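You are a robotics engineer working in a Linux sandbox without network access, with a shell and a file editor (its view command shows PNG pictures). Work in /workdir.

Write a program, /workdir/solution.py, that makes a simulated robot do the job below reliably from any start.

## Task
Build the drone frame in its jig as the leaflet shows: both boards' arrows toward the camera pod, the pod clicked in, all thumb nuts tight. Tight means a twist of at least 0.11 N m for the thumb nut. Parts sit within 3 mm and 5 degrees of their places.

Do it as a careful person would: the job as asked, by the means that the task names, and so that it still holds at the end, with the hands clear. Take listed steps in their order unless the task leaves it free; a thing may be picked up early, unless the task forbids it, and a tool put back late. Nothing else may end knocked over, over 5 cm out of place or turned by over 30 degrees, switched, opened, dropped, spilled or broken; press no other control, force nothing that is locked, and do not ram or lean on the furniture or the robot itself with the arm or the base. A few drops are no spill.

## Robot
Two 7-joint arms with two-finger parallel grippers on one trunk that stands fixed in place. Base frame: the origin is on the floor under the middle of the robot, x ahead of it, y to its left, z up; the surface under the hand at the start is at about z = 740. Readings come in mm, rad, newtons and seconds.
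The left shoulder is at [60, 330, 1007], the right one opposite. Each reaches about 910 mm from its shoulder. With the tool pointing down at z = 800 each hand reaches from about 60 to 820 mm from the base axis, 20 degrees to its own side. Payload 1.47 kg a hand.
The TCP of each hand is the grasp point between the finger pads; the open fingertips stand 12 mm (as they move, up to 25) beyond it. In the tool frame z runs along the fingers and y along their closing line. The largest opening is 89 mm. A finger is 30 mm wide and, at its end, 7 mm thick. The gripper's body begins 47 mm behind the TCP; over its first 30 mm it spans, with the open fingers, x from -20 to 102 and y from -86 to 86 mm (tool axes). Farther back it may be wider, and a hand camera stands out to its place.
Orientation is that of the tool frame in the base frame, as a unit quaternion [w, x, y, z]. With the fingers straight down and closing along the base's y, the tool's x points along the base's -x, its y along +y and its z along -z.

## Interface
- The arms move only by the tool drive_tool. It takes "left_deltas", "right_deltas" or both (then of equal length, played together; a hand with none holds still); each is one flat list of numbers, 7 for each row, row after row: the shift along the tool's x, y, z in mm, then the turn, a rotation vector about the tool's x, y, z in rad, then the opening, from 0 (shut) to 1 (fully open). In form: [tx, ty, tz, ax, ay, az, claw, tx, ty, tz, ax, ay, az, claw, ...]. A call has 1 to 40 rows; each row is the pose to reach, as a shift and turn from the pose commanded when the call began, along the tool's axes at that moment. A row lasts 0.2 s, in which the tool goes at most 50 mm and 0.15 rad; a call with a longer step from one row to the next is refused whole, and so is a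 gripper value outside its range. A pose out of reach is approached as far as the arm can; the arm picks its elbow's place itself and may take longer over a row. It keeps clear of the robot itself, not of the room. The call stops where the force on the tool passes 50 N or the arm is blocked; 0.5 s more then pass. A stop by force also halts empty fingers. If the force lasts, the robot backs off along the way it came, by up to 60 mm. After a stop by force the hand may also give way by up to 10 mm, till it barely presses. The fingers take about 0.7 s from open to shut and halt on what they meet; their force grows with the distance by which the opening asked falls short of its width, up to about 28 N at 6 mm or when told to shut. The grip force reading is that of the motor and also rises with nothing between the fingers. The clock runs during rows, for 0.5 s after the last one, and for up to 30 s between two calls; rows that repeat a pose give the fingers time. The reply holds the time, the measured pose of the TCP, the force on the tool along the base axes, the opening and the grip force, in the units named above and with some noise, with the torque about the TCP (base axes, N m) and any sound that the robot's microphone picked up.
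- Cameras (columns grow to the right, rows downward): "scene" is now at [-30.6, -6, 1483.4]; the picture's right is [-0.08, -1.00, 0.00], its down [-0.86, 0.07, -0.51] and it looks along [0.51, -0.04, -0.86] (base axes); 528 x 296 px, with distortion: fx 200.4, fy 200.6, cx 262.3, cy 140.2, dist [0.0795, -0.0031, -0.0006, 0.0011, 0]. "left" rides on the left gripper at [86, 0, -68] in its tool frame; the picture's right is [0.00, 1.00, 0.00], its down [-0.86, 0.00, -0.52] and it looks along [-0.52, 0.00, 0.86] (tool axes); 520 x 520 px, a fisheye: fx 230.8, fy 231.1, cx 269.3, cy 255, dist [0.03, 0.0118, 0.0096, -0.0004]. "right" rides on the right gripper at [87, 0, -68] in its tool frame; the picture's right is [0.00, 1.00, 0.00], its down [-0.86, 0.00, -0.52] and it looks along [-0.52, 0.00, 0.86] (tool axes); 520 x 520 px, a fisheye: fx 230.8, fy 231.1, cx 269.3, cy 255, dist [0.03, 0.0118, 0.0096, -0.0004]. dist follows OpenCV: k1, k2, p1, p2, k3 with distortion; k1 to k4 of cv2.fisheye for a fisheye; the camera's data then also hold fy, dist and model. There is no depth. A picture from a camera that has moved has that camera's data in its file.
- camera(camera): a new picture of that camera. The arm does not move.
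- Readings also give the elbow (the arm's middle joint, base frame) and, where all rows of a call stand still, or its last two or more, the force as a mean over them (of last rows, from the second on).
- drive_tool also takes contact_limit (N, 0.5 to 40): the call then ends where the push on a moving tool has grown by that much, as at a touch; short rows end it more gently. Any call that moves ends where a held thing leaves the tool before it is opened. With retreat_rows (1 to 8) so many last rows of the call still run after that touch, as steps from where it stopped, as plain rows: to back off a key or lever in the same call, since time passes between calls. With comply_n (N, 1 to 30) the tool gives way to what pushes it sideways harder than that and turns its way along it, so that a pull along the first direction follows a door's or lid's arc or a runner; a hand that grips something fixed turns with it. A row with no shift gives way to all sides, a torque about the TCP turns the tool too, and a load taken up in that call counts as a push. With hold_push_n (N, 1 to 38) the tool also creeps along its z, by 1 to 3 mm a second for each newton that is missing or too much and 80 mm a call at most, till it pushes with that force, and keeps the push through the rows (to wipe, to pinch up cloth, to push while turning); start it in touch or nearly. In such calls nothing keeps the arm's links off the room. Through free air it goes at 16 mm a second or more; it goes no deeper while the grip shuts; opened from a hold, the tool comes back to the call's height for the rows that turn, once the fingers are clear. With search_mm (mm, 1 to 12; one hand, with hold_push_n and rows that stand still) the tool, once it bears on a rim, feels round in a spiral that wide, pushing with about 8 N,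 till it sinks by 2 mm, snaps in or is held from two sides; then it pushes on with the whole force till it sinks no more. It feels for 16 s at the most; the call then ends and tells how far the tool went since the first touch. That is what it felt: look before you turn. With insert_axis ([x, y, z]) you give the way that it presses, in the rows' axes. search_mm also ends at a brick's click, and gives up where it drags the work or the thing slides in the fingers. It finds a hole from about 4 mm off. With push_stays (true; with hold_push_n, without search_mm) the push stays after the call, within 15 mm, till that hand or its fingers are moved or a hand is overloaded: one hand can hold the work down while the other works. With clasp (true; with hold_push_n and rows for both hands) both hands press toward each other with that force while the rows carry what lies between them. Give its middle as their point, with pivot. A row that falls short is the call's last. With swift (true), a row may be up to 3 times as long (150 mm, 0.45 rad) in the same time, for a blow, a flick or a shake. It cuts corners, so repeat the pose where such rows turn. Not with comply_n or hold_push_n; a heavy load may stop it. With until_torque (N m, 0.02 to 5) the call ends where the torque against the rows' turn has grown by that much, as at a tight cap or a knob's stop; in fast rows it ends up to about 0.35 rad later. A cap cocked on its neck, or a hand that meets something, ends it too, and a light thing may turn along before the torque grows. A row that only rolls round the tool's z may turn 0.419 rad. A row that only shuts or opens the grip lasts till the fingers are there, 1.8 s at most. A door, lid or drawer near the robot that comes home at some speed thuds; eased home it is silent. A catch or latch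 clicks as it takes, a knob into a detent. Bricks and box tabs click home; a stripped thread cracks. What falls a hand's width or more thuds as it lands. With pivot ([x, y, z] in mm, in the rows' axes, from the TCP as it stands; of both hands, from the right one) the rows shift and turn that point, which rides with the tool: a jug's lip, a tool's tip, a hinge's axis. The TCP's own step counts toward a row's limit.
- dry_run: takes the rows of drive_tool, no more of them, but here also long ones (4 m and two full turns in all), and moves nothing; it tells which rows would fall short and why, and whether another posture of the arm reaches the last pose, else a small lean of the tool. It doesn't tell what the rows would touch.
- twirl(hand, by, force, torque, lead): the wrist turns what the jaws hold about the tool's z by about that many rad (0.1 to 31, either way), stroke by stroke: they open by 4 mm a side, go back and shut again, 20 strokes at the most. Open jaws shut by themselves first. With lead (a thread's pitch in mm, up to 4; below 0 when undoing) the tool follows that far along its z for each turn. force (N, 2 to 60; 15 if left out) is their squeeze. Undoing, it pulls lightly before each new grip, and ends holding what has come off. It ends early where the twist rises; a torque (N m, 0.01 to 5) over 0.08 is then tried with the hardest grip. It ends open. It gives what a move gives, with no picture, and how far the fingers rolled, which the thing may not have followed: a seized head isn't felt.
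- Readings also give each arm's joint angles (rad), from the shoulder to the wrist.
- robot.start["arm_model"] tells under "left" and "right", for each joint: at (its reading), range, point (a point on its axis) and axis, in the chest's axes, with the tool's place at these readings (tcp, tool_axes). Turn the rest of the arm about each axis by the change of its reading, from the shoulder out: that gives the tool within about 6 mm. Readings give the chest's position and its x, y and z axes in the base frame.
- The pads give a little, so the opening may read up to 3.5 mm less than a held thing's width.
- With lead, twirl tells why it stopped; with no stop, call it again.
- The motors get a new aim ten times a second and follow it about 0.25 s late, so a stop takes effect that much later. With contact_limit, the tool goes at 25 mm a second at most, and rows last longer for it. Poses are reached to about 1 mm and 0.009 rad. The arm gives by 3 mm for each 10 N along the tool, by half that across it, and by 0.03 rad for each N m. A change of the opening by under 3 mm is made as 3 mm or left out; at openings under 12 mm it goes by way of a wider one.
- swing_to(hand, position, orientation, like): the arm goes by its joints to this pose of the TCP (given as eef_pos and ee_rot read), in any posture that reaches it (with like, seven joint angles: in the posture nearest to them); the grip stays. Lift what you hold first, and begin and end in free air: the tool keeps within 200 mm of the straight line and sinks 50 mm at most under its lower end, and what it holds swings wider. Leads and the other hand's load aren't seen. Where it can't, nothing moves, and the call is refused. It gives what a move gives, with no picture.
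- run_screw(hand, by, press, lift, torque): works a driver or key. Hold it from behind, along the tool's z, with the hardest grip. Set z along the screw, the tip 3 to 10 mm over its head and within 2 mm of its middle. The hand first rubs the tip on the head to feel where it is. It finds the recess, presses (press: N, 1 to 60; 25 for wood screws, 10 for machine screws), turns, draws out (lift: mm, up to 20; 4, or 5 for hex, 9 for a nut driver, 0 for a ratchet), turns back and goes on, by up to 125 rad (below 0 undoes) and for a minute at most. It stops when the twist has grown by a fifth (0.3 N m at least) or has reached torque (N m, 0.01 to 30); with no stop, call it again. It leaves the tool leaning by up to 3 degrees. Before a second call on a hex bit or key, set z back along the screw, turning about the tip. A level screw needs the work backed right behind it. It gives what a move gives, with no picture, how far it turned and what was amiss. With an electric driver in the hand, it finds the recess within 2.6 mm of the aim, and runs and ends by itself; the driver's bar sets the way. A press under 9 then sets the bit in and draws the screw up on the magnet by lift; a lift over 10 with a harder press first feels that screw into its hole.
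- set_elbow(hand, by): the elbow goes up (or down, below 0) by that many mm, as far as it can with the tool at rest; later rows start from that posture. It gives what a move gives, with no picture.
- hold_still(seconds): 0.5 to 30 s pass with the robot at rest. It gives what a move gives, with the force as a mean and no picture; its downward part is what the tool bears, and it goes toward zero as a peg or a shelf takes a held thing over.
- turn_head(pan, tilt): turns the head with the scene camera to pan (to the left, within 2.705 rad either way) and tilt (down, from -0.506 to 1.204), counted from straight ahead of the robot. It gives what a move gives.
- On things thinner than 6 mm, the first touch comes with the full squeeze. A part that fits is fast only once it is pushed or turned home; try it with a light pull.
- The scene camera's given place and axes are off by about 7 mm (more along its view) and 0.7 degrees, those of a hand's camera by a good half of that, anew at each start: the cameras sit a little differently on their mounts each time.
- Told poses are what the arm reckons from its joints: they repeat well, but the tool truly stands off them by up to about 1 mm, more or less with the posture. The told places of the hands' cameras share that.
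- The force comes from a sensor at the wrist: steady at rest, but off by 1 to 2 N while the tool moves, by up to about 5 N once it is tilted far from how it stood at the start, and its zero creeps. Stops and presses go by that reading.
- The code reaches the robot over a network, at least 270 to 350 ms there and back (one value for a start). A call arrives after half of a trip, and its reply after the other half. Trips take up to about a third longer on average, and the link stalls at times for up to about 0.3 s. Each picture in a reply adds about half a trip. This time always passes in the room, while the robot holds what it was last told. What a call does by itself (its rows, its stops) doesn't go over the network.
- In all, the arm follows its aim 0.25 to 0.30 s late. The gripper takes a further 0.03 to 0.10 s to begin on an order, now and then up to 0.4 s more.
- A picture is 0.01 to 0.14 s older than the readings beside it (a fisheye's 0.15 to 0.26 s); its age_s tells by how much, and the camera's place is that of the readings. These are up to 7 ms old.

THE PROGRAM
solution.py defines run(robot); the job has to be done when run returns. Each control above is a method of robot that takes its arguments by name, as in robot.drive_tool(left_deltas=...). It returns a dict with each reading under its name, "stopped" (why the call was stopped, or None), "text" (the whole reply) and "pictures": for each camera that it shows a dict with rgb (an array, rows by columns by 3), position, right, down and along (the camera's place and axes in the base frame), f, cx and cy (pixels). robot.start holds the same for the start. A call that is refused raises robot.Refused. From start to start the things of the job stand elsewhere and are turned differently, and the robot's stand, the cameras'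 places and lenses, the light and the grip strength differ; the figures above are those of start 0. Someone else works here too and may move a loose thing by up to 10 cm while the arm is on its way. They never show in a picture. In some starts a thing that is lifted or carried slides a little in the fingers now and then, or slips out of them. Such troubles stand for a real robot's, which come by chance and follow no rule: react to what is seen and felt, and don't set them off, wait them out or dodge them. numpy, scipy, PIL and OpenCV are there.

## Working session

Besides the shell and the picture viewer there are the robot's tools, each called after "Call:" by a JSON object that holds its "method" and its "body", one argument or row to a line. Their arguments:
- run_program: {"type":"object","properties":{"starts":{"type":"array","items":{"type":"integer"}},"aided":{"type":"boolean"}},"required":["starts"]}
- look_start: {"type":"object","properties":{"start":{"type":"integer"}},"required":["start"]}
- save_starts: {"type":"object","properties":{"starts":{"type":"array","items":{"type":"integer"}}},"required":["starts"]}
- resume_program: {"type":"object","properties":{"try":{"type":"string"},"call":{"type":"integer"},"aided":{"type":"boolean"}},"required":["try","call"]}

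Start 0 reads:
t: 0.0
left_eef_pos: [443.8, 131.1, 1024.0]
left_ee_rot: [0.0, 0.0, 1.0, 0.0]
left_contact_force: [0.0, 0.0, 0.0]
left_ft_torque: [0.0, 0.0, 0.0]
left_gripper_width: 88.7
left_grip_force: 0.2
left_joint angles: [0.845, -0.164, -0.34, 2.044, -0.056, 1.253, -2.616]
left_elbow: [74.0, 341.0, 1303.8]
right_eef_pos: [559.2, -336.4, 1019.8]
right_ee_rot: [0.001, 0.0, 1.0, 0.0]
right_contact_force: [0.0, 0.0, 0.0]
right_ft_torque: [0.0, 0.0, 0.0]
right_gripper_width: 88.7
right_grip_force: 0.0
right_joint angles: [1.85, -0.623, -1.51, 1.768, -0.627, 1.443, -2.697]
right_elbow: [156.9, -477.0, 1246.9]
chest position: [0.1, -0.0, 1006.9]
chest axes: [[1.0, 0.0004, 0.0], [-0.0004, 1.0, 0.0], [0.0, 0.0, 1.0]]
head pan, tilt: [-0.084, 1.033]
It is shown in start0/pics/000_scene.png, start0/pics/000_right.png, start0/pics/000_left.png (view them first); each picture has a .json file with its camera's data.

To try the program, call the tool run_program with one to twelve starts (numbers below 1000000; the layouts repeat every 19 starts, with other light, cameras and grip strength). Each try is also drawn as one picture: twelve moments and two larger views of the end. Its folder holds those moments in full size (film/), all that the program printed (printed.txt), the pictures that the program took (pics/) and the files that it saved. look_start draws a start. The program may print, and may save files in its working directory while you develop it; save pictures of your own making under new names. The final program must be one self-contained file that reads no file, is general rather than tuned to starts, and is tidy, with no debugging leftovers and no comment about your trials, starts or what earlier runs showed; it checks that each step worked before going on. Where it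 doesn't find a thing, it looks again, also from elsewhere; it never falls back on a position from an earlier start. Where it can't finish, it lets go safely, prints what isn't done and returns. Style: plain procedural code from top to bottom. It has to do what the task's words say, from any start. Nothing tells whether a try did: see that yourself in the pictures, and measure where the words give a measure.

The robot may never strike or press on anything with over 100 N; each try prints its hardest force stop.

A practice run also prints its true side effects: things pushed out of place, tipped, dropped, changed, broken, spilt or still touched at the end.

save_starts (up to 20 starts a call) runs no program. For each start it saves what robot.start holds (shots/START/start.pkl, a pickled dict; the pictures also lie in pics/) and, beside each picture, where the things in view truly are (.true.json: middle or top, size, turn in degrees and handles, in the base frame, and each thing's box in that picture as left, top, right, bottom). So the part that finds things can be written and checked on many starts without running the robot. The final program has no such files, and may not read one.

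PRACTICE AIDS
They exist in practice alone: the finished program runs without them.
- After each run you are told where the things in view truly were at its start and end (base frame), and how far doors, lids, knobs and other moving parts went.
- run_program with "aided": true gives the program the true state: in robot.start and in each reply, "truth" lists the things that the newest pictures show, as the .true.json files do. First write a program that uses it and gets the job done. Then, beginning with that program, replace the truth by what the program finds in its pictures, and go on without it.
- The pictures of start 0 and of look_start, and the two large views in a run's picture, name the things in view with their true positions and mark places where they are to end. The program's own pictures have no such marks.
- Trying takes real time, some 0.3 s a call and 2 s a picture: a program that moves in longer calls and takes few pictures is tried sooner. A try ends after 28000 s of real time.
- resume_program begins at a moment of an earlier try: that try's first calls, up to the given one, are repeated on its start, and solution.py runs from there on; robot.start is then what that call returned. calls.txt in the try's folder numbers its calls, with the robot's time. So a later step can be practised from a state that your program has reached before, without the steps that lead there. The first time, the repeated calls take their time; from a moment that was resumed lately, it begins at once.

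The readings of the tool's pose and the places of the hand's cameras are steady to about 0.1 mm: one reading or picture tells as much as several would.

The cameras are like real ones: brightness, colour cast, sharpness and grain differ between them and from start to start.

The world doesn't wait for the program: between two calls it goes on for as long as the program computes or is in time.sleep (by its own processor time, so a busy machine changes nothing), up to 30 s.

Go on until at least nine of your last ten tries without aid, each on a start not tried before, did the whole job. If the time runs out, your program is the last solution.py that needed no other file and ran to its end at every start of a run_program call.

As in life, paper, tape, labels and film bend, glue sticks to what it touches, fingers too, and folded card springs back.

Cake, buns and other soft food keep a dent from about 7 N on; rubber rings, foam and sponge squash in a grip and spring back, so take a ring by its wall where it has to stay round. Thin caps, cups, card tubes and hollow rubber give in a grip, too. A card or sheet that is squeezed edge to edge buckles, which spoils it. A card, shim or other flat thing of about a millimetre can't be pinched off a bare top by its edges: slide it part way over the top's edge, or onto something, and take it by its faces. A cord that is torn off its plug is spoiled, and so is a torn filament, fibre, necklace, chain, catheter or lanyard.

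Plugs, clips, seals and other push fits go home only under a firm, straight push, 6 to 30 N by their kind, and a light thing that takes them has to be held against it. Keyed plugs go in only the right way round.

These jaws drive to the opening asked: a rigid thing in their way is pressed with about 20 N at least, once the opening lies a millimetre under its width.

```bash
cd /workdir; ls -laR . | head -50; cat start0/pics/*.json; nproc; free -g; python3 -V; pip list 2>/dev/null
```

```text
.:
total 16
drwxr-xr-x  4 agent agent 4096 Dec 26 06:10 .
drwxr-xr-x 22 root  root  4096 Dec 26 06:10 ..
drwxr-xr-x  2 agent agent 4096 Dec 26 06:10 pics
drwxr-xr-x  3 agent agent 4096 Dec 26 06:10 start0

./pics:
total 8
drwxr-xr-x 2 agent agent 4096 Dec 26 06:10 .
drwxr-xr-x 4 agent agent 4096 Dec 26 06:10 ..

./start0:
total 12
drwxr-xr-x 3 agent agent 4096 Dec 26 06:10 .
drwxr-xr-x 4 agent agent 4096 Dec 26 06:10 ..
drwxr-xr-x 2 agent agent 4096 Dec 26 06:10 pics

./start0/pics:
total 1076
drwxr-xr-x 2 agent agent   4096 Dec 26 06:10 .
drwxr-xr-x 3 agent agent   4096 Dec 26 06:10 ..
-rw-r--r-- 1 agent agent    269 Jan  1  1970 000_left.json
-rw-r--r-- 1 agent agent 428578 Jan  1  1970 000_left.png
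-rw-r--r-- 1 agent agent    267 Jan  1  1970 000_right.json
-rw-r--r-- 1 agent agent 421833 Jan  1  1970 000_right.png
-rw-r--r-- 1 agent agent    273 Jan  1  1970 000_scene.json
-rw-r--r-- 1 agent agent 225787 Jan  1  1970 000_scene.png
{"position": [356.5, 131.1, 1091.2], "right": [-0.0009, 1.0, -0.0019], "down": [0.8568, 0.0017, 0.5156], "along": [0.5156, -0.0011, -0.8568], "f": 230.8, "cx": 269.3, "cy": 255.0, "fy": 231.1, "dist": [0.03, 0.0118, 0.0096, -0.0004], "model": "fisheye", "age_s": 0.226}{"position": [472.9, -337.5, 1087.9], "right": [0.0002, 1.0, -0.001], "down": [0.8557, 0.0003, 0.5173], "along": [0.5173, -0.001, -0.8557], "f": 230.8, "cx": 269.3, "cy": 255.0, "fy": 231.1, "dist": [0.03, 0.0118, 0.0096, -0.0004], "model": "fisheye", "age_s": 0.209}{"position": [-30.6, -6.0, 1483.4], "right": [-0.0836, -0.9965, 0.0], "down": [-0.8561, 0.0718, -0.5118], "along": [0.51, -0.0428, -0.8591], "f": 200.4, "cx": 262.3, "cy": 140.2, "fy": 200.6, "dist": [0.0795, -0.0031, -0.0006, 0.0011, 0], "model": "radial", "age_s": 0.025}2
               total        used        free      shared  buff/cache   available
Mem:               3           0           3           0           0           3
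Swap:              0           0           0
Python 3.13.15
```

View /workdir/start0/pics/000_scene.png

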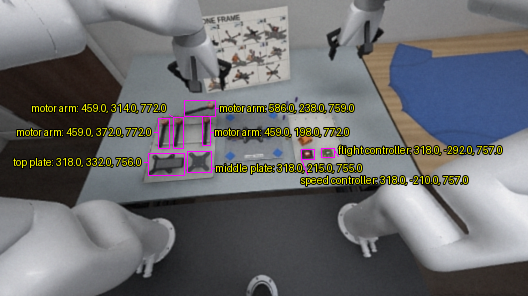

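View /workdir/start0/pics/000_right.png

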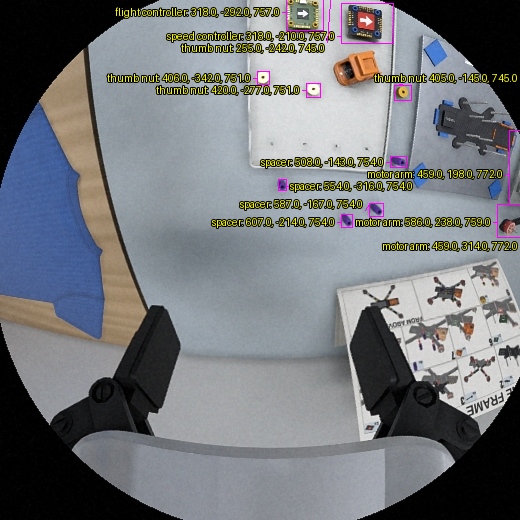

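View /workdir/start0/pics/000_left.png

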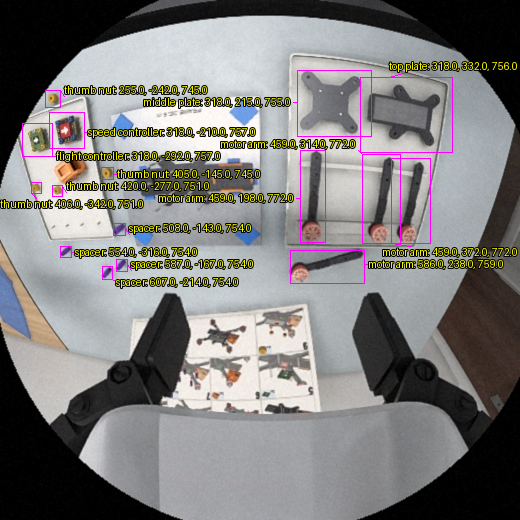

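Call:
{"method": "save_starts", "body": {
  "starts": [0,1,2,3,4,5,6,7,8,9,10,11,12,13,14,15,16,17,18]
}}

```text
shots/0: start.pkl, pics/000_scene.true.json, pics/000_right.true.json, pics/000_left.true.json
shots/1: start.pkl, pics/000_scene.true.json, pics/000_right.true.json, pics/000_left.true.json
shots/2: start.pkl, pics/000_scene.true.json, pics/000_right.true.json, pics/000_left.true.json
shots/3: start.pkl, pics/000_scene.true.json, pics/000_right.true.json, pics/000_left.true.json
shots/4: start.pkl, pics/000_scene.true.json, pics/000_right.true.json, pics/000_left.true.json
shots/5: start.pkl, pics/000_scene.true.json, pics/000_right.true.json, pics/000_left.true.json
shots/6: start.pkl, pics/000_scene.true.json, pics/000_right.true.json, pics/000_left.true.json
shots/7: start.pkl, pics/000_scene.true.json, pics/000_right.true.json, pics/000_left.true.json
shots/8: start.pkl, pics/000_scene.true.json, pics/000_right.true.json, pics/000_left.true.json
shots/9: start.pkl, pics/000_scene.true.json, pics/000_right.true.json, pics/000_left.true.json
shots/10: start.pkl, pics/000_scene.true.json, pics/000_right.true.json, pics/000_left.true.json
shots/11: start.pkl, pics/000_scene.true.json, pics/000_right.true.json, pics/000_left.true.json
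shots/12: start.pkl, pics/000_scene.true.json, pics/000_right.true.json, pics/000_left.true.json
shots/13: start.pkl, pics/000_scene.true.json, pics/000_right.true.json, pics/000_left.true.json
shots/14: start.pkl, pics/000_scene.true.json, pics/000_right.true.json, pics/000_left.true.json
shots/15: start.pkl, pics/000_scene.true.json, pics/000_right.true.json, pics/000_left.true.json
shots/16: start.pkl, pics/000_scene.true.json, pics/000_right.true.json, pics/000_left.true.json
shots/17: start.pkl, pics/000_scene.true.json, pics/000_right.true.json, pics/000_left.true.json
shots/18: start.pkl, pics/000_scene.true.json, pics/000_right.true.json, pics/000_left.true.json
```

Call:
{"method": "look_start", "body": {
  "start": 1
}}

```text
t: 0.0
left_eef_pos: [387.8, 52.5, 1080.1]
left_ee_rot: [0.0, 0.0, 1.0, -0.001]
left_contact_force: [0.0, 0.0, 0.0]
left_ft_torque: [0.0, 0.0, 0.0]
left_gripper_width: 88.9
left_grip_force: 0.1
left_joint angles: [0.63, -0.169, 0.065, 1.899, 0.012, 1.41, -2.449]
left_elbow: [59.8, 326.0, 1305.0]
right_eef_pos: [361.9, -288.5, 1081.1]
right_ee_rot: [-0.001, 0.001, 1.0, -0.001]
right_contact_force: [0.0, 0.0, 0.0]
right_ft_torque: [0.0, 0.0, 0.0]
right_gripper_width: 88.9
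right_grip_force: 0.1
right_joint angles: [1.236, -0.867, -0.674, 2.206, -0.499, 1.669, -2.433]
right_elbow: [25.9, -527.0, 1228.0]
chest position: [-0.1, 0.0, 1007.2]
chest axes: [[1.0, 0.0004, 0.0], [-0.0004, 1.0, 0.0], [0.0, 0.0, 1.0]]
head pan, tilt: [-0.19, 0.946]
pictures: runs/002_start1/pics/000_scene.png, runs/002_start1/pics/000_right.png, runs/002_start1/pics/000_left.png
```

```bash
cd /workdir; ls -R shots/0 runs; cat shots/0/pics/000_left.true.json; echo; cat shots/0/pics/000_scene.true.json; echo; cat shots/0/pics/000_right.true.json; python3 -c "
import pickle
d=pickle.load(open('shots/0/start.pkl','rb'))
for k,v in d.items():
    if k=='pictures':
        for kk,vv in v.items(): print(kk,{a:(b if a!='rgb' else b.shape) for a,b in vv.items()})
    else: print(k,v)
"
```

```text
runs:
002_start1

runs/002_start1:
pics

runs/002_start1/pics:
000_left.json
000_left.png
000_right.json
000_right.png
000_scene.json
000_scene.png

shots/0:
pics
start.pkl

shots/0/pics:
000_left.json
000_left.png
000_left.true.json
000_right.json
000_right.png
000_right.true.json
000_scene.json
000_scene.png
000_scene.true.json
{"time_s": 0.0, "things": [{"name": "motor arm", "centre": [459.0, 372.0, 772.0], "size": [143.0, 30.0, 38.0], "yaw": 0.0, "tilt": 0, "foot_top_z": [753.0, 791.0], "box": [391, 158, 430, 243]}, {"name": "motor arm", "centre": [459.0, 314.0, 772.0], "size": [143.0, 30.0, 38.0], "yaw": 0.0, "tilt": 0, "foot_top_z": [753.0, 791.0], "box": [362, 154, 400, 243]}, {"name": "motor arm", "centre": [586.0, 238.0, 759.0], "size": [143.0, 30.0, 38.0], "yaw": -73.0, "tilt": 0, "foot_top_z": [740.0, 778.0], "box": [290, 250, 364, 283]}, {"name": "motor arm", "centre": [459.0, 198.0, 772.0], "size": [143.0, 30.0, 38.0], "yaw": 0.0, "tilt": 0, "foot_top_z": [753.0, 791.0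], "box": [300, 150, 325, 242]}, {"name": "middle plate", "centre": [318.0, 215.0, 755.0], "size": [84.0, 84.0, 3.0], "yaw": -90.0, "tilt": 0, "foot_top_z": [753.0, 756.0], "box": [297, 70, 371, 136]}, {"name": "top plate", "centre": [318.0, 332.0, 756.0], "size": [122.0, 84.0, 6.0], "yaw": -90.0, "tilt": 0, "foot_top_z": [753.0, 759.0], "box": [360, 77, 452, 152]}, {"name": "speed controller", "centre": [318.0, -210.0, 757.0], "size": [45.0, 41.0, 8.0], "yaw": -90.0, "tilt": 0, "foot_top_z": [753.0, 761.0], "box": [49, 112, 84, 148]}, {"name": "flight controller", "centre": [318.0, -292.0, 757.0], "size": [38.0, 38.0, 8.0], "yaw": -90.0, "tilt": 0, "foot_top_z": [753.0, 761.0], "box": [22, 123, 52, 156]}, {"name": "spacer", "centre": [554.0, -316.0, 754.0], "size": [11.0, 11.0, 28.0], "yaw": -164.0, "tilt": 0, "foot_top_z": [740.0, 768.0], "box": [60, 246, 71, 257]}, {"name": "spacer", "centre": [508.0, -143.0, 754.0], "size": [11.0, 11.0, 28.0], "yaw": -92.0, "tilt": 0, "foot_top_z": [740.0, 768.0], "box": [113, 223, 125, 235]}, {"name": "spacer", "centre": [587.0, -167.0, 754.0], "size": [11.0, 11.0, 28.0], "yaw": -20.0, "tilt": 0, "foot_top_z": [740.0, 768.0], "box": [116, 259, 127, 271]}, {"name": "spacer", "centre": [607.0, -214.0, 754.0], "size": [11.0, 11.0, 28.0], "yaw": -113.0, "tilt": 0, "foot_top_z": [740.0, 768.0], "box": [102, 266, 112, 279]}, {"name": "thumb nut", "centre": [255.0, -242.0, 745.0], "size": [16.0, 16.0, 10.0], "yaw": -139.0, "tilt": 0, "foot_top_z": [740.0, 750.0], "box": [45, 90, 60, 107]}, {"name": "thumb nut", "centre": [405.0, -145.0, 745.0], "size": [16.0, 16.0, 10.0], "yaw": -20.0, "tilt": 0, "foot_top_z": [740.0, 750.0], "box": [101, 167, 113, 179]}, {"name": "thumb nut", "centre": [420.0, -277.0, 751.0], "size": [16.0, 16.0, 10.0], "yaw":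 47.0, "tilt": 0, "foot_top_z": [745.0, 756.0], "box": [52, 185, 62, 196]}, {"name": "thumb nut", "centre": [406.0, -342.0, 751.0], "size": [16.0, 16.0, 10.0], "yaw": -34.0, "tilt": 0, "foot_top_z": [745.0, 756.0], "box": [31, 182, 41, 193]}]}
{"time_s": 0.0, "things": [{"name": "motor arm", "centre": [459.0, 372.0, 772.0], "size": [143.0, 30.0, 38.0], "yaw": 0.0, "tilt": 0, "foot_top_z": [753.0, 791.0], "box": [158, 118, 169, 148]}, {"name": "motor arm", "centre": [459.0, 314.0, 772.0], "size": [143.0, 30.0, 38.0], "yaw": 0.0, "tilt": 0, "foot_top_z": [753.0, 791.0], "box": [173, 117, 183, 148]}, {"name": "motor arm", "centre": [586.0, 238.0, 759.0], "size": [143.0, 30.0, 38.0], "yaw": -73.0, "tilt": 0, "foot_top_z": [740.0, 778.0], "box": [184, 100, 215, 116]}, {"name": "motor arm", "centre": [459.0, 198.0, 772.0], "size": [143.0, 30.0, 38.0], "yaw": 0.0, "tilt": 0, "foot_top_z": [753.0, 791.0], "box": [202, 116, 210, 145]}, {"name": "middle plate", "centre": [318.0, 215.0, 755.0], "size": [84.0, 84.0, 3.0], "yaw": -90.0, "tilt": 0, "foot_top_z": [753.0, 756.0], "box": [187, 151, 211, 172]}, {"name": "top plate", "centre": [318.0, 332.0, 756.0], "size": [122.0, 84.0, 6.0], "yaw": -90.0, "tilt": 0, "foot_top_z": [753.0, 759.0], "box": [148, 153, 184, 175]}, {"name": "speed controller", "centre": [318.0, -210.0, 757.0], "size": [45.0, 41.0, 8.0], "yaw": -90.0, "tilt": 0, "foot_top_z": [753.0, 761.0], "box": [301, 149, 314, 159]}, {"name": "flight controller", "centre": [318.0, -292.0, 757.0], "size": [38.0, 38.0, 8.0], "yaw": -90.0, "tilt": 0, "foot_top_z": [753.0, 761.0], "box": [321, 148, 334, 157]}, {"name": "spacer", "centre": [554.0, -316.0, 754.0], "size": [11.0, 11.0, 28.0], "yaw": -164.0, "tilt": 0, "foot_top_z": [740.0, 768.0]}, {"name": "spacer", "centre": [508.0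, -143.0, 754.0], "size": [11.0, 11.0, 28.0], "yaw": -92.0, "tilt": 0, "foot_top_z": [740.0, 768.0]}, {"name": "spacer", "centre": [587.0, -167.0, 754.0], "size": [11.0, 11.0, 28.0], "yaw": -20.0, "tilt": 0, "foot_top_z": [740.0, 768.0]}, {"name": "spacer", "centre": [607.0, -214.0, 754.0], "size": [11.0, 11.0, 28.0], "yaw": -113.0, "tilt": 0, "foot_top_z": [740.0, 768.0]}, {"name": "thumb nut", "centre": [255.0, -242.0, 745.0], "size": [16.0, 16.0, 10.0], "yaw": -139.0, "tilt": 0, "foot_top_z": [740.0, 750.0]}, {"name": "thumb nut", "centre": [405.0, -145.0, 745.0], "size": [16.0, 16.0, 10.0], "yaw": -20.0, "tilt": 0, "foot_top_z": [740.0, 750.0]}, {"name": "thumb nut", "centre": [420.0, -277.0, 751.0], "size": [16.0, 16.0, 10.0], "yaw": 47.0, "tilt": 0, "foot_top_z": [745.0, 756.0]}, {"name": "thumb nut", "centre": [406.0, -342.0, 751.0], "size": [16.0, 16.0, 10.0], "yaw": -34.0, "tilt": 0, "foot_top_z": [745.0, 756.0]}]}
{"time_s": 0.0, "things": [{"name": "motor arm", "centre": [459.0, 372.0, 772.0], "size": [143.0, 30.0, 38.0], "yaw": 0.0, "tilt": 0, "foot_top_z": [753.0, 791.0]}, {"name": "motor arm", "centre": [459.0, 314.0, 772.0], "size": [143.0, 30.0, 38.0], "yaw": 0.0, "tilt": 0, "foot_top_z": [753.0, 791.0], "box": [546, 195, 549, 204]}, {"name": "motor arm", "centre": [586.0, 238.0, 759.0], "size": [143.0, 30.0, 38.0], "yaw": -73.0, "tilt": 0, "foot_top_z": [740.0, 778.0], "box": [497, 204, 539, 237]}, {"name": "motor arm", "centre": [459.0, 198.0, 772.0], "size": [143.0, 30.0, 38.0], "yaw": 0.0, "tilt": 0, "foot_top_z": [753.0, 791.0], "box": [509, 130, 549, 204]}, {"name": "middle plate", "centre": [318.0, 215.0, 755.0], "size": [84.0, 84.0, 3.0], "yaw": -90.0, "tilt": 0, "foot_top_z": [753.0, 756.0]}, {"name": "top plate", "centre": [318.0, 332.0, 756.0],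 "size": [122.0, 84.0, 6.0], "yaw": -90.0, "tilt": 0, "foot_top_z": [753.0, 759.0]}, {"name": "speed controller", "centre": [318.0, -210.0, 757.0], "size": [45.0, 41.0, 8.0], "yaw": -90.0, "tilt": 0, "foot_top_z": [753.0, 761.0], "box": [341, 3, 393, 43]}, {"name": "flight controller", "centre": [318.0, -292.0, 757.0], "size": [38.0, 38.0, 8.0], "yaw": -90.0, "tilt": 0, "foot_top_z": [753.0, 761.0], "box": [286, -1, 323, 30]}, {"name": "spacer", "centre": [554.0, -316.0, 754.0], "size": [11.0, 11.0, 28.0], "yaw": -164.0, "tilt": 0, "foot_top_z": [740.0, 768.0], "box": [278, 179, 286, 190]}, {"name": "spacer", "centre": [508.0, -143.0, 754.0], "size": [11.0, 11.0, 28.0], "yaw": -92.0, "tilt": 0, "foot_top_z": [740.0, 768.0], "box": [390, 156, 406, 167]}, {"name": "spacer", "centre": [587.0, -167.0, 754.0], "size": [11.0, 11.0, 28.0], "yaw": -20.0, "tilt": 0, "foot_top_z": [740.0, 768.0], "box": [369, 203, 383, 216]}, {"name": "spacer", "centre": [607.0, -214.0, 754.0], "size": [11.0, 11.0, 28.0], "yaw": -113.0, "tilt": 0, "foot_top_z": [740.0, 768.0], "box": [341, 214, 352, 227]}, {"name": "thumb nut", "centre": [255.0, -242.0, 745.0], "size": [16.0, 16.0, 10.0], "yaw": -139.0, "tilt": 0, "foot_top_z": [740.0, 750.0], "box": [331, -24, 350, -12]}, {"name": "thumb nut", "centre": [405.0, -145.0, 745.0], "size": [16.0, 16.0, 10.0], "yaw": -20.0, "tilt": 0, "foot_top_z": [740.0, 750.0], "box": [394, 85, 411, 100]}, {"name": "thumb nut", "centre": [420.0, -277.0, 751.0], "size": [16.0, 16.0, 10.0], "yaw": 47.0, "tilt": 0, "foot_top_z": [745.0, 756.0], "box": [306, 83, 320, 97]}, {"name": "thumb nut", "centre": [406.0, -342.0, 751.0], "size": [16.0, 16.0, 10.0], "yaw": -34.0, "tilt": 0, "foot_top_z": [745.0, 756.0], "box": [257, 71, 269, 84]}]}stopped None
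text t: 0.0
left_eef_pos: [443.8, 131.1, 1024.0]
left_ee_rot: [0.0, 0.0, 1.0, 0.0]
left_contact_force: [0.0, 0.0, 0.0]
left_ft_torque: [0.0, 0.0, 0.0]
left_gripper_width: 88.7
left_grip_force: 0.2
left_joint angles: [0.845, -0.164, -0.34, 2.044, -0.056, 1.253, -2.616]
left_elbow: [74.0, 341.0, 1303.8]
right_eef_pos: [559.2, -336.4, 1019.8]
right_ee_rot: [0.001, 0.0, 1.0, 0.0]
right_contact_force: [0.0, 0.0, 0.0]
right_ft_torque: [0.0, 0.0, 0.0]
right_gripper_width: 88.7
right_grip_force: 0.0
right_joint angles: [1.85, -0.623, -1.51, 1.768, -0.627, 1.443, -2.697]
right_elbow: [156.9, -477.0, 1246.9]
chest position: [0.1, -0.0, 1006.9]
chest axes: [[1.0, 0.0004, 0.0], [-0.0004, 1.0, 0.0], [0.0, 0.0, 1.0]]
head pan, tilt: [-0.084, 1.033]
t 0.0
left_eef_pos [443.8, 131.1, 1024.0]
left_ee_rot [0.0, 0.0, 1.0, 0.0]
left_contact_force [0.0, 0.0, 0.0]
left_ft_torque [0.0, 0.0, 0.0]
left_gripper_width 88.7
left_grip_force 0.2
left_joint angles [0.845, -0.164, -0.34, 2.044, -0.056, 1.253, -2.616]
left_elbow [74.0, 341.0, 1303.8]
right_eef_pos [559.2, -336.4, 1019.8]
right_ee_rot [0.001, 0.0, 1.0, 0.0]
right_contact_force [0.0, 0.0, 0.0]
right_ft_torque [0.0, 0.0, 0.0]
right_gripper_width 88.7
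right_grip_force 0.0
right_joint angles [1.85, -0.623, -1.51, 1.768, -0.627, 1.443, -2.697]
right_elbow [156.9, -477.0, 1246.9]
chest position [0.1, -0.0, 1006.9]
chest axes [[1.0, 0.0004, 0.0], [-0.0004, 1.0, 0.0], [0.0, 0.0, 1.0]]
head pan, tilt [-0.084, 1.033]
scene {'position': array([ -30.6,   -6. , 1483.4]), 'right': array([-0.0836, -0.9965,  0.    ]), 'down': array([-0.8561,  0.0718, -0.5118]), 'along': array([ 0.51  , -0.0428, -0.8591]), 'f': 200.4, 'cx': 262.3, 'cy': 140.2, 'fy': 200.6, 'dist': array([ 0.0795, -0.0031, -0.0006,  0.0011,  0.    ]), 'model': 'radial', 'age_s': 0.025, 'rgb': (296, 528, 3)}
right {'position': array([ 472.9, -337.5, 1087.9]), 'right': array([ 2.e-04,  1.e+00, -1.e-03]), 'down': array([8.557e-01, 3.000e-04, 5.173e-01]), 'along': array([ 0.5173, -0.001 , -0.8557]), 'f': 230.8, 'cx': 269.3, 'cy': 255.0, 'fy': 231.1, 'dist': array([ 0.03  ,  0.0118,  0.0096, -0.0004]), 'model': 'fisheye', 'age_s': 0.209, 'rgb': (520, 520, 3)}
left {'position': array([ 356.5,  131.1, 1091.2]), 'right': array([-9.0e-04,  1.0e+00, -1.9e-03]), 'down': array([0.8568, 0.0017, 0.5156]), 'along': array([ 0.5156, -0.0011, -0.8568]), 'f': 230.8, 'cx': 269.3, 'cy': 255.0, 'fy': 231.1, 'dist': array([ 0.03  ,  0.0118,  0.0096, -0.0004]), 'model': 'fisheye', 'age_s': 0.226, 'rgb': (520, 520, 3)}
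arm_model {'left': {'at': [0.84404, -0.16441, -0.33999, 2.04396, -0.05655, 1.25367, -2.61555], 'range': [[-3.05433, 3.05433], [-2.02458, 2.05949], [-3.05433, 3.05433], [-0.05236, 3.15905], [-3.05433, 3.05433], [-1.65806, 3.10669], [-3.05433, 3.05433]], 'point': [[60.0, 330.0, 0.0], [60.0, 330.0, 0.0], [28.1, 365.8, 289.1], [73.7, 341.0, 297.2], [378.2, 169.3, 263.7], [378.2, 169.3, 263.7], [443.8, 131.1, 166.7]], 'axis': [[0.0, 0.0, -1.0], [0.7473, 0.6645, 0.0], [0.1088, -0.1223, -0.9865], [0.4858, 0.8724, -0.0546], [-0.8215, 0.4771, 0.3122], [0.5019, 0.8649, -0.0009], [0.0008, 0.0006, 1.0]], 'slides': [False, False, False, False, False, False, False], 'tcp': [443.7, 131.0, 16.9], 'tool_axes': [[-1.0, -0.0002, 0.0008], [-0.0002, 1.0, -0.0006], [-0.0008, -0.0006, -1.0]]}, 'right': {'at': [1.84953, -0.62221, -1.51006, 1.76872, -0.62727, 1.44391, -2.69688], 'range': [[-3.05433, 3.05433], [-2.02458, 2.05949], [-3.05433, 3.05433], [-0.05236, 3.15905], [-3.05433, 3.05433], [-1.65806, 3.10669], [-3.05433, 3.05433]], 'point': [[60.0, -330.0, 0.0], [60.0, -330.0, 0.0], [107.0, -494.2, 238.1], [156.6, -477.3, 239.9], [490.2, -369.1, 259.4], [490.2, -369.1, 259.4], [559.0, -336.5, 162.5]], 'axis': [[0.0, 0.0, 1.0], [-0.9614, -0.2751, 0.0], [0.1603, -0.5604, 0.8126], [-0.2814, 0.7631, 0.5818], [0.8961, 0.4258, -0.1251], [-0.4293, 0.9032, -0.0007], [0.0015, 0.0, -1.0]], 'slides': [False, False, False, False, False, False, False], 'tcp': [559.2, -336.5, 12.7], 'tool_axes': [[-1.0, 0.001, -0.0015], [0.001, 1.0, 0.0], [0.0015, 0.0, -1.0]]}}
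```

View /workdir/runs/002_start1/pics/000_left.png

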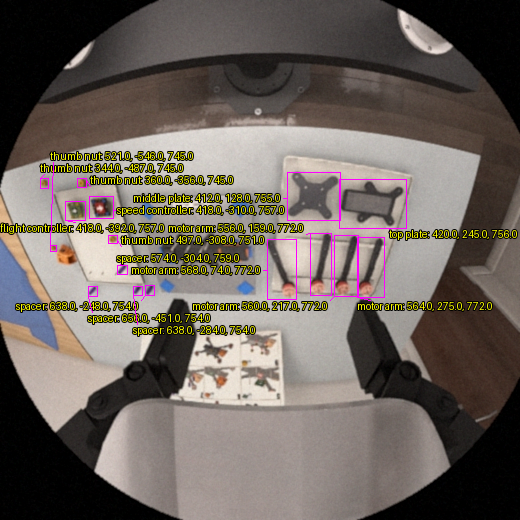

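```bash
cd /workdir; mkdir -p tmp; cat > tools_montage.py <<'E'
import pickle, numpy as np, cv2, json
ims=[]
for s in range(19):
    d=pickle.load(open(f'shots/{s}/start.pkl','rb'))
    im=d['pictures']['scene']['rgb'][:,:,::-1].copy()
    cv2.putText(im,str(s),(5,20),0,0.7,(0,255,255),2)
    ims.append(im)
    print(s,d['left_eef_pos'],d['right_eef_pos'],d['head pan, tilt'],d['chest position'],d['left_ee_rot'],d['right_ee_rot'])
ims.append(ims[0]*0)
ims.append(ims[0]*0)
cv2.imwrite('tmp/m1.png',np.vstack([np.hstack(ims[i*3:i*3+3]) for i in range(0,4)]))
cv2.imwrite('tmp/m2.png',np.vstack([np.hstack(ims[i*3:i*3+3]) for i in range(4,7)]))
E
python3 tools_montage.py
```

```text
0 [443.8, 131.1, 1024.0] [559.2, -336.4, 1019.8] [-0.084, 1.033] [0.1, -0.0, 1006.9] [0.0, 0.0, 1.0, 0.0] [0.001, 0.0, 1.0, 0.0]
1 [387.8, 52.5, 1080.1] [361.9, -288.5, 1081.1] [-0.19, 0.946] [-0.1, 0.0, 1007.2] [0.0, 0.0, 1.0, -0.001] [-0.001, 0.001, 1.0, -0.001]
2 [448.8, 111.9, 987.9] [493.8, -418.6, 995.9] [-0.119, 0.956] [-0.0, 0.2, 1007.0] [0.0, 0.0, 1.0, 0.0] [0.0, 0.0, 1.0, -0.001]
3 [377.7, 102.5, 1093.6] [407.0, -219.5, 1071.0] [-0.154, 1.002] [-0.2, -0.0, 1007.0] [0.0, -0.001, 1.0, 0.0] [0.001, 0.0, 1.0, 0.0]
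4 [365.5, 140.4, 1082.2] [429.7, -172.3, 1062.8] [-0.038, 0.932] [-0.1, -0.1, 1006.9] [0.0, -0.001, 1.0, 0.0] [0.001, 0.0, 1.0, 0.0]
5 [459.4, 55.2, 1014.0] [383.4, -258.4, 1076.4] [-0.077, 0.873] [-0.1, -0.0, 1006.9] [0.0, 0.0, 1.0, 0.0] [0.0, -0.001, 1.0, 0.0]
6 [441.8, 137.5, 1016.2] [368.0, -134.6, 1094.3] [0.091, 0.956] [-0.0, 0.1, 1007.0] [0.0, 0.0, 1.0, 0.0] [0.001, -0.001, 1.0, 0.001]
7 [444.0, 131.5, 1029.9] [423.3, -188.2, 1042.2] [0.021, 0.981] [-0.2, 0.0, 1006.9] [0.0, 0.0, 1.0, 0.0] [0.001, 0.001, 1.0, 0.0]
8 [356.4, 162.9, 1089.3] [422.7, -189.3, 1065.4] [0.267, 0.969] [0.1, 0.0, 1006.9] [0.0, -0.001, 1.0, -0.001] [0.001, 0.0, 1.0, 0.0]
9 [443.5, 132.3, 997.8] [376.8, -268.3, 1091.3] [0.066, 0.974] [0.0, 0.2, 1007.3] [0.0, -0.001, 1.0, 0.0] [0.0, -0.001, 1.0, 0.0]
10 [334.6, 620.7, 1094.9] [427.8, -176.8, 1051.0] [0.113, 0.892] [0.0, -0.1, 1007.0] [0.0, -0.002, 1.0, -0.001] [0.001, 0.0, 1.0, 0.0]
11 [428.9, 173.7, 1058.1] [478.1, -238.2, 1014.5] [0.105, 0.904] [0.1, 0.2, 1007.0] [0.0, 0.0, 1.0, 0.0] [0.0, 0.0, 1.0, 0.0]
12 [418.1, 198.9, 1047.5] [423.7, -186.4, 1058.8] [0.253, 0.972] [0.0, 0.1, 1007.1] [0.0, -0.001, 1.0, -0.001] [0.001, 0.0, 1.0, 0.0]
13 [474.0, 231.7, 999.1] [444.1, -129.3, 992.2] [0.11, 0.869] [0.1, -0.1, 1006.9] [0.0, -0.001, 1.0, -0.001] [0.0, 0.0, 1.0, 0.0]
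14 [454.0, 90.0, 1025.0] [400.7, -232.6, 1040.2] [-0.175, 0.969] [-0.1, 0.2, 1007.0] [0.0, 0.0, 1.0, 0.0] [0.001, 0.0, 1.0, 0.0]
15 [389.5, 45.6, 1078.9] [439.4, -356.3, 1075.7] [-0.086, 0.895] [-0.0, 0.0, 1007.0] [0.0, -0.001, 1.0, 0.0] [0.0, 0.0, 1.0, 0.0]
16 [368.2, 133.7, 1094.3] [428.6, -175.4, 1071.2] [0.033, 0.934] [-0.0, 0.1, 1007.1] [0.0, 0.0, 1.0, 0.0] [0.001, 0.001, 1.0, 0.0]
17 [455.5, 82.3, 1049.4] [396.1, -239.2, 1050.3] [0.037, 0.932] [0.0, -0.1, 1007.1] [0.001, 0.0, 1.0, 0.002] [0.001, 0.0, 1.0, -0.001]
18 [424.2, 185.1, 1017.4] [582.5, -320.7, 988.9] [0.152, 0.904] [-0.1, -0.1, 1006.8] [0.001, 0.0, 1.0, 0.0] [0.003, 0.0, 1.0, -0.002]
```

View /workdir/tmp/m1.png

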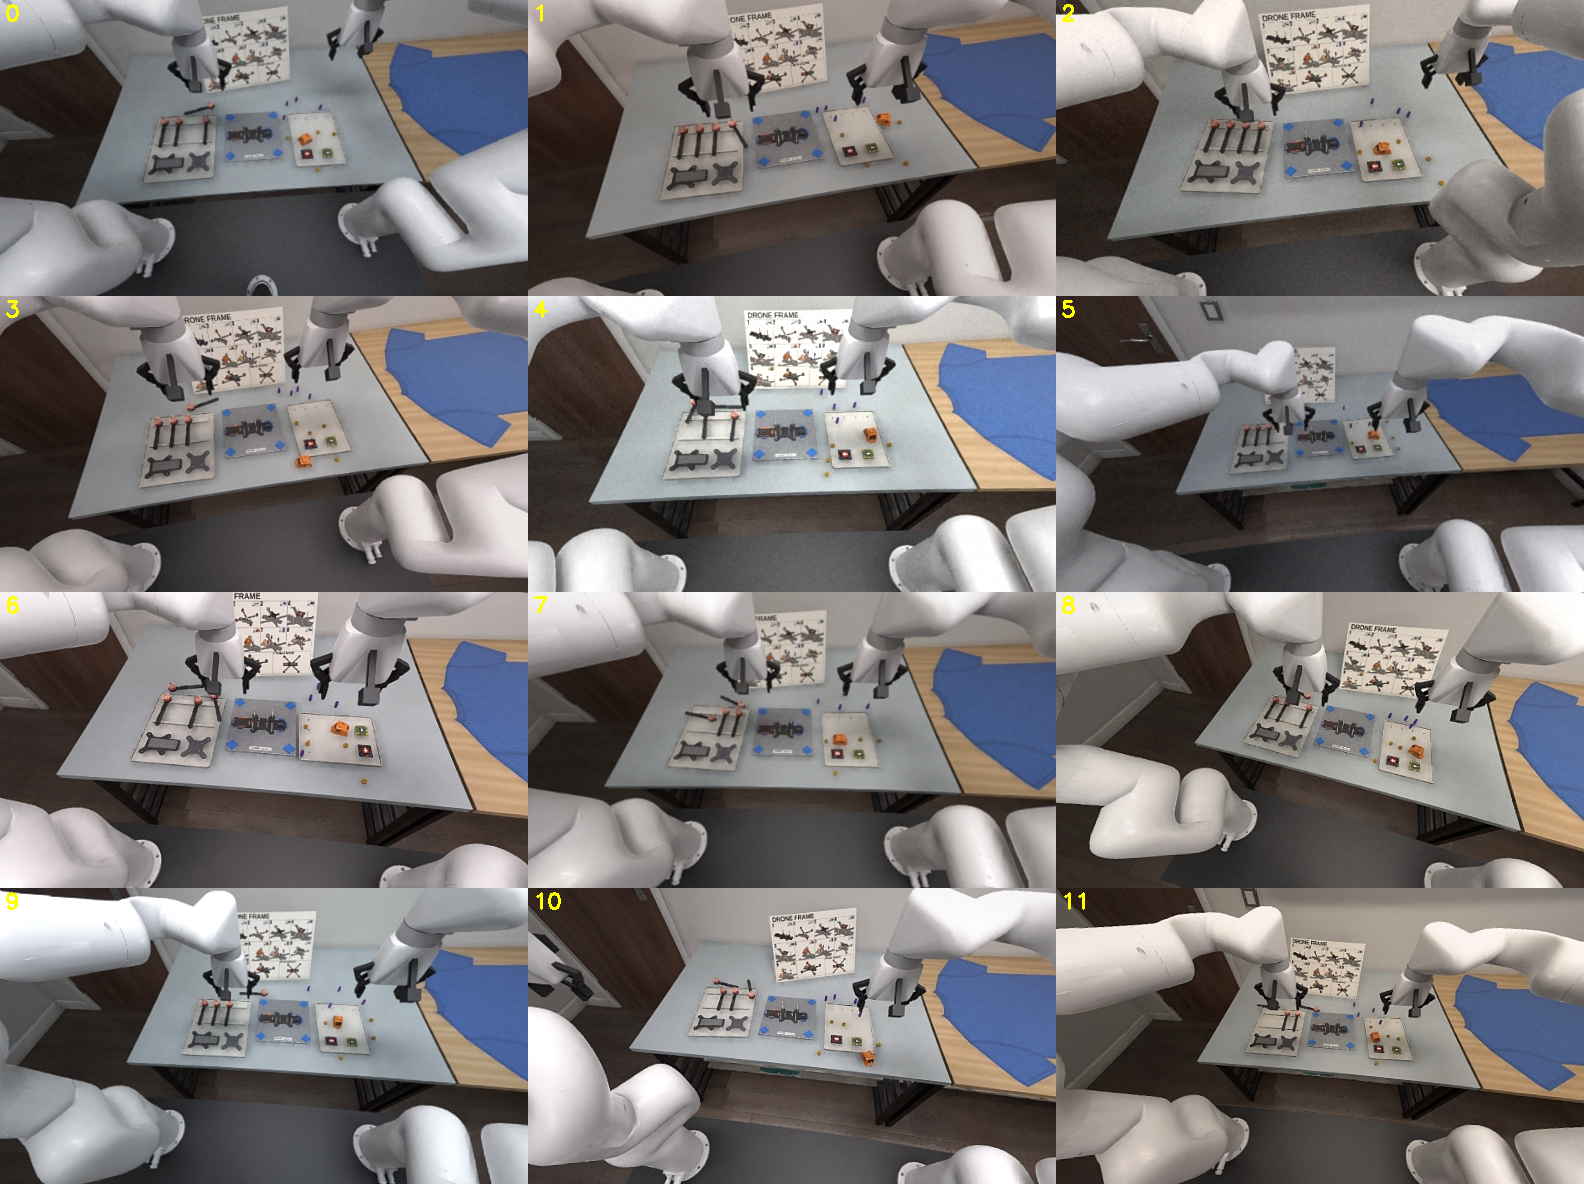

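View /workdir/tmp/m2.png

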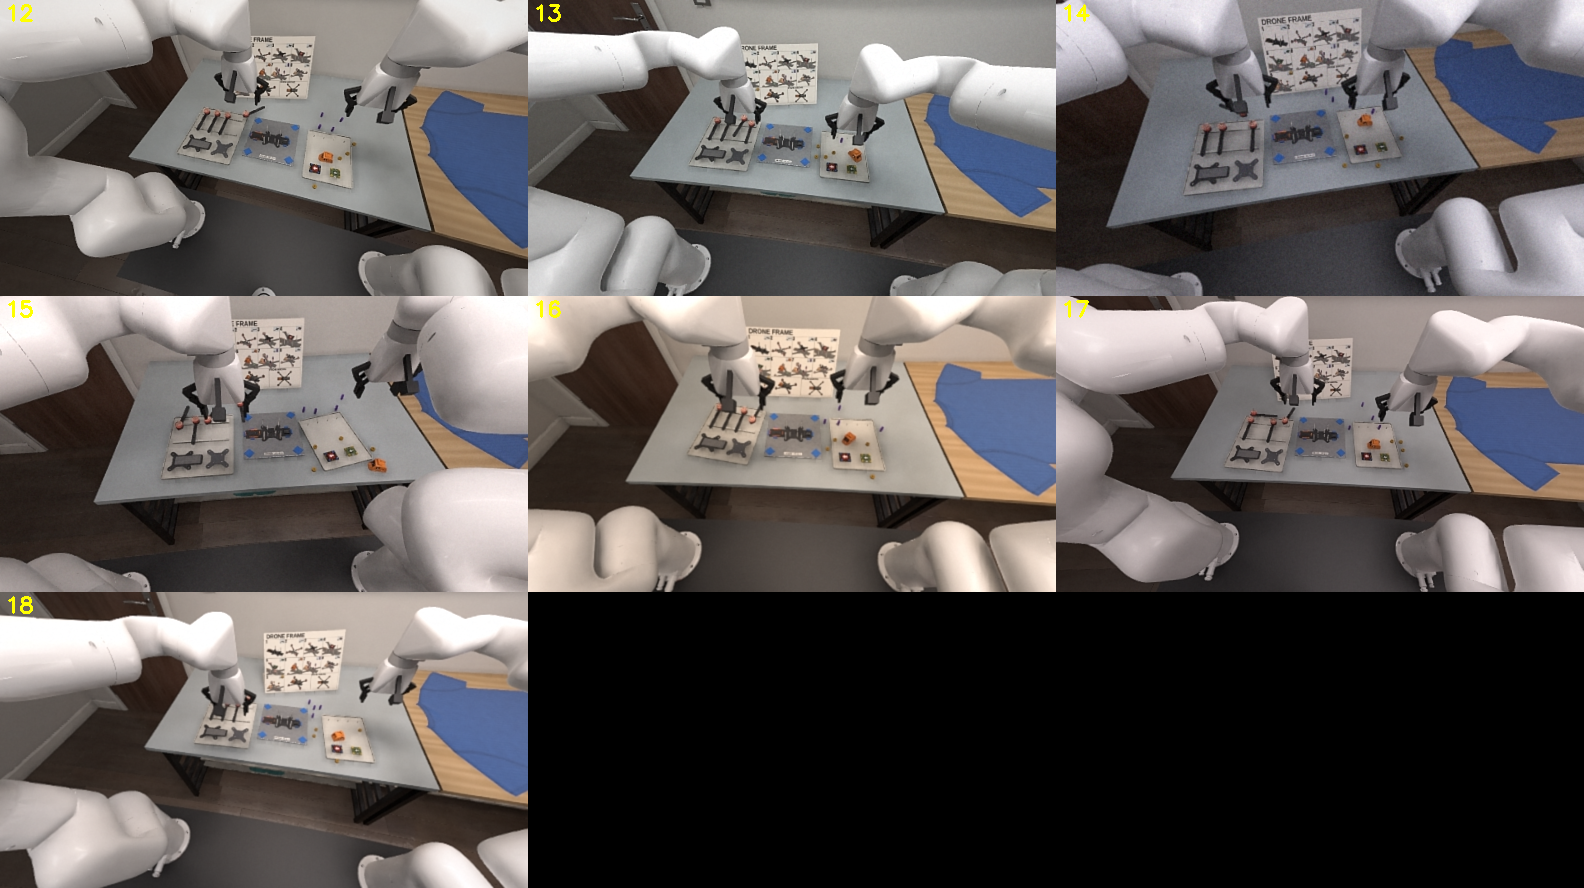

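```bash
cd /workdir; cat > tools_truth.py <<'E'
import json,sys
for s in range(19):
    seen={}
    for c in ('scene','left','right'):
        for t in json.load(open(f'shots/{s}/pics/000_{c}.true.json'))['things']:
            seen[(t['name'],tuple(t['centre']))]=t
    print('--',s)
    by={}
    for (n,c),t in seen.items():
        by.setdefault(n,[]).append('(%d,%d,f%d,%d°%s)'%(c[0],c[1],t['foot_top_z'][0],t['yaw'],'' if t['tilt']==0 else ' tilt%d'%t['tilt']))
    print('; '.join(n[:7]+' '+''.join(v) for n,v in by.items()))
E
python3 tools_truth.py
```

```text
-- 0
motor a (459,372,f753,0°)(459,314,f753,0°)(586,238,f740,-73°)(459,198,f753,0°); middle  (318,215,f753,-90°); top pla (318,332,f753,-90°); speed c (318,-210,f753,-90°); flight  (318,-292,f753,-90°); spacer (554,-316,f740,-164°)(508,-143,f740,-92°)(587,-167,f740,-20°)(607,-214,f740,-113°); thumb n (255,-242,f740,-139°)(405,-145,f740,-20°)(420,-277,f745,47°)(406,-342,f745,-34°)
-- 1
motor a (564,275,f753,-4°)(560,217,f753,-4°)(556,159,f753,-4°)(568,74,f750,21° tilt2); middle  (412,128,f753,-94°); top pla (420,245,f753,-94°); speed c (418,-310,f753,-90°); flight  (418,-392,f753,-90°); spacer (638,-248,f740,132°)(656,-451,f740,-8°)(574,-304,f745,97°)(638,-284,f740,96°); thumb n (497,-308,f745,75°)(344,-487,f740,-84°)(521,-546,f740,114°)(360,-356,f740,120°)
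-- 2
motor a (559,326,f753,-9°)(550,269,f753,-9°)(540,212,f753,-9°)(531,154,f753,-9°); middle  (394,194,f753,-99°); top pla (413,309,f753,-99°); speed c (367,-236,f753,-90°); flight  (366,-318,f753,-90°); spacer (668,-300,f740,117°)(581,-421,f740,168°)(604,-389,f740,-113°)(551,-229,f745,-146°); thumb n (383,-428,f740,177°)(292,-435,f740,-161°)(462,-347,f745,-80°)(432,-199,f745,-50°)
-- 3
motor a (506,319,f753,-1°)(505,261,f753,-1°)(503,203,f753,-1°)(647,145,f740,108°); middle  (361,166,f753,-91°); top pla (364,283,f753,-91°); speed c (368,-260,f753,-90°); flight  (368,-342,f753,-90°); spacer (664,-197,f740,-86°)(659,-282,f740,151°)(607,-324,f740,-164°)(639,-248,f740,74°); thumb n (476,-233,f745,-32°)(420,-273,f745,-166°)(294,-341,f740,88°)(444,-339,f745,123°)
-- 4
motor a (645,370,f740,-2° tilt10)(678,246,f740,87°)(574,308,f753,6°)(559,198,f753,0°); middle  (418,215,f753,-90°); top pla (418,332,f753,-90°); speed c (418,-210,f753,-90°); flight  (418,-292,f753,-90°); spacer (574,-207,f745,163°)(653,-206,f740,-90°)(740,-163,f740,1°)(660,-291,f740,-143°); thumb n (403,-150,f740,-66°)(461,-174,f745,106°)(462,-383,f740,2°)(349,-140,f740,17°)
-- 5
motor a (659,322,f753,0°)(659,264,f753,0°)(659,206,f753,0°)(772,112,f739,27° tilt9); middle  (518,165,f753,-90°); top pla (518,282,f753,-90°); speed c (524,-248,f753,-88°); flight  (526,-330,f753,-88°); spacer (681,-230,f745,-74°)(684,-330,f745,-110°)(802,-355,f740,-83°); thumb n (590,-431,f740,-61°)(570,-216,f745,-136°)(522,-432,f740,154°)(705,-435,f740,-93°); camera  (605,-335,f745,82°)
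-- 6
motor a (556,417,f753,-1°)(690,368,f740,104°)(555,301,f753,-1°)(591,228,f753,20°); middle  (413,262,f753,-91°); top pla (414,379,f753,-91°); speed c (446,-291,f753,0°); flight  (528,-291,f753,0°); spacer (669,-121,f740,5°)(642,-215,f740,-122°)(416,-87,f745,68°)(734,-152,f740,61°); thumb n (464,-232,f745,-154°)(460,-107,f745,-22°)(342,-276,f740,140°)(531,-102,f745,-28°)
-- 7
motor a (636,291,f740,-119°)(543,409,f745,-102° tilt3)(509,308,f753,-4°)(505,250,f753,-4°); middle  (365,276,f753,-94°); top pla (373,393,f753,-94°); speed c (368,-160,f753,-90°); flight  (368,-242,f753,-90°); spacer (637,-101,f740,177°)(610,-318,f740,-101°)(604,-196,f740,91°)(687,-224,f740,86°); thumb n (427,-123,f745,35°)(437,-259,f745,-71°)(293,-147,f740,-125°)(436,-334,f740,-116°)
-- 8
motor a (548,418,f753,-2°)(546,360,f753,-2°)(696,330,f740,-108°)(542,245,f753,-2°); middle  (401,267,f753,-92°); top pla (405,383,f753,-92°); speed c (418,-160,f753,-90°); flight  (418,-242,f753,-90°); spacer (651,-244,f740,-158°)(659,-203,f740,-25°)(613,-224,f745,-5°)(656,-132,f740,32°); thumb n (493,-187,f745,-15°)(504,-149,f745,48°)(407,-95,f740,-92°)(556,-239,f745,65°)
-- 9
motor a (540,319,f753,0°)(541,261,f753,0°)(541,203,f753,0°)(686,100,f740,-88°); middle  (400,161,f753,-90°); top pla (399,278,f753,-90°); speed c (425,-247,f753,-90°); flight  (426,-329,f753,-90°); spacer (617,-263,f745,32°)(727,-173,f740,-19°)(730,-323,f740,-172°)(650,-421,f740,74°); thumb n (553,-436,f740,16°)(356,-279,f740,174°)(459,-425,f740,172°)(521,-236,f745,49°)
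-- 10
motor a (805,447,f740,79°)(685,431,f753,5°)(691,373,f753,5°)(774,313,f753,-159°); middle  (553,319,f753,-85°); top pla (543,435,f753,-85°); speed c (518,-110,f753,-90°); flight  (518,-192,f753,-90°); spacer (753,-200,f740,-147°)(771,-104,f740,-8°)(667,-215,f745,-68°)(756,-62,f740,73°); thumb n (520,-281,f740,82°)(607,-143,f745,93°)(450,-42,f740,-87°)(614,-91,f745,137°)
-- 11
motor a (724,381,f737,-94° tilt22)(730,147,f740,-104°)(610,256,f753,0°)(610,198,f753,0°); middle  (468,215,f753,-90°); top pla (468,332,f753,-90°); speed c (474,-229,f753,-88°); flight  (477,-310,f753,-88°); spacer (774,-120,f740,129°)(737,-227,f740,43°)(695,-142,f740,136°)(643,-255,f745,-85°); thumb n (560,-285,f745,23°)(400,-213,f740,130°)(548,-332,f745,128°)(613,-204,f745,85°)
-- 12
motor a (509,472,f753,0°)(509,414,f753,0°)(509,356,f753,0°)(637,234,f739,141° tilt7); middle  (368,315,f753,-90°); top pla (368,432,f753,-90°); speed c (368,-110,f753,-90°); flight  (368,-192,f753,-90°); spacer (607,-113,f740,-37°)(605,-175,f740,-91°)(690,-118,f740,92°)(678,-215,f740,-40°); thumb n (545,-275,f740,-95°)(293,-116,f740,53°)(481,-244,f745,93°)(448,-212,f745,50°)
-- 13
motor a (618,461,f753,0°)(618,403,f753,0°)(652,343,f753,-10°)(618,287,f753,0°); middle  (477,304,f753,-90°); top pla (476,421,f753,-90°); speed c (468,-110,f753,-90°); flight  (468,-192,f753,-90°); spacer (621,-156,f745,151°)(653,-273,f740,-180°)(731,-112,f740,136°)(785,-139,f740,-99°); thumb n (522,-85,f745,123°)(550,-120,f745,103°)(582,-50,f740,129°)(521,-44,f740,-55°)
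-- 14
motor a (553,311,f753,-3°)(549,253,f753,-3°)(706,220,f740,-125°)(543,137,f753,-3°); middle  (403,162,f753,-93°); top pla (409,279,f753,-93°); speed c (418,-260,f753,-90°); flight  (418,-342,f753,-90°); spacer (743,-189,f740,78°)(694,-211,f740,-36°)(651,-278,f740,-155°)(594,-362,f745,31°); thumb n (491,-225,f745,107°)(368,-188,f740,-33°)(452,-437,f740,43°)(349,-308,f740,133°)
-- 15
motor a (689,270,f753,170°)(610,214,f753,0°)(712,21,f738,6° tilt9)(709,147,f744,162° tilt5); middle  (468,115,f753,-90°); top pla (468,232,f753,-90°); speed c (445,-314,f753,-78°); flight  (462,-394,f753,-78°); spacer (688,-309,f740,158°)(701,-406,f740,24°)(702,-259,f740,115°)(770,-453,f740,66°); thumb n (398,-240,f740,-60°)(530,-378,f745,54°)(496,-265,f745,96°)(473,-486,f740,169°)
-- 16
motor a (607,359,f753,-9°)(598,302,f753,-9°)(590,245,f753,-9°)(641,174,f745,159° tilt10); middle  (444,225,f753,-99°); top pla (461,341,f753,-99°); speed c (418,-210,f753,-90°); flight  (418,-292,f753,-90°); spacer (572,-386,f740,42°)(694,-215,f740,2°)(595,-201,f745,124°)(605,-140,f740,-138°); thumb n (461,-145,f740,132°)(490,-313,f745,27°)(343,-307,f740,-26°)(506,-179,f745,-150°)
-- 17
motor a (548,364,f753,-3°)(656,308,f737,90° tilt26)(541,248,f753,-3°)(655,174,f740,164° tilt7); middle  (397,216,f753,-93°); top pla (404,333,f753,-93°); speed c (418,-210,f753,-90°); flight  (418,-292,f753,-90°); spacer (591,-293,f745,39°)(585,-143,f740,92°)(659,-270,f740,-7°)(757,-225,f740,-59°); thumb n (515,-386,f740,172°)(388,-383,f740,9°)(468,-386,f740,-171°)(512,-342,f745,64°)
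-- 18
motor a (650,368,f753,2°)(652,310,f753,2°)(654,252,f753,2°)(787,256,f740,-99°); middle  (514,206,f753,-88°); top pla (510,323,f753,-88°); speed c (504,-245,f753,-87°); flight  (507,-327,f753,-87°); spacer (760,-180,f740,65°)(753,-149,f740,-44°)(693,-142,f740,105°); thumb n (447,-243,f740,168°)(634,-361,f745,-88°)(611,-158,f740,-179°)(569,-149,f740,12°); camera  (575,-259,f745,109°)
```

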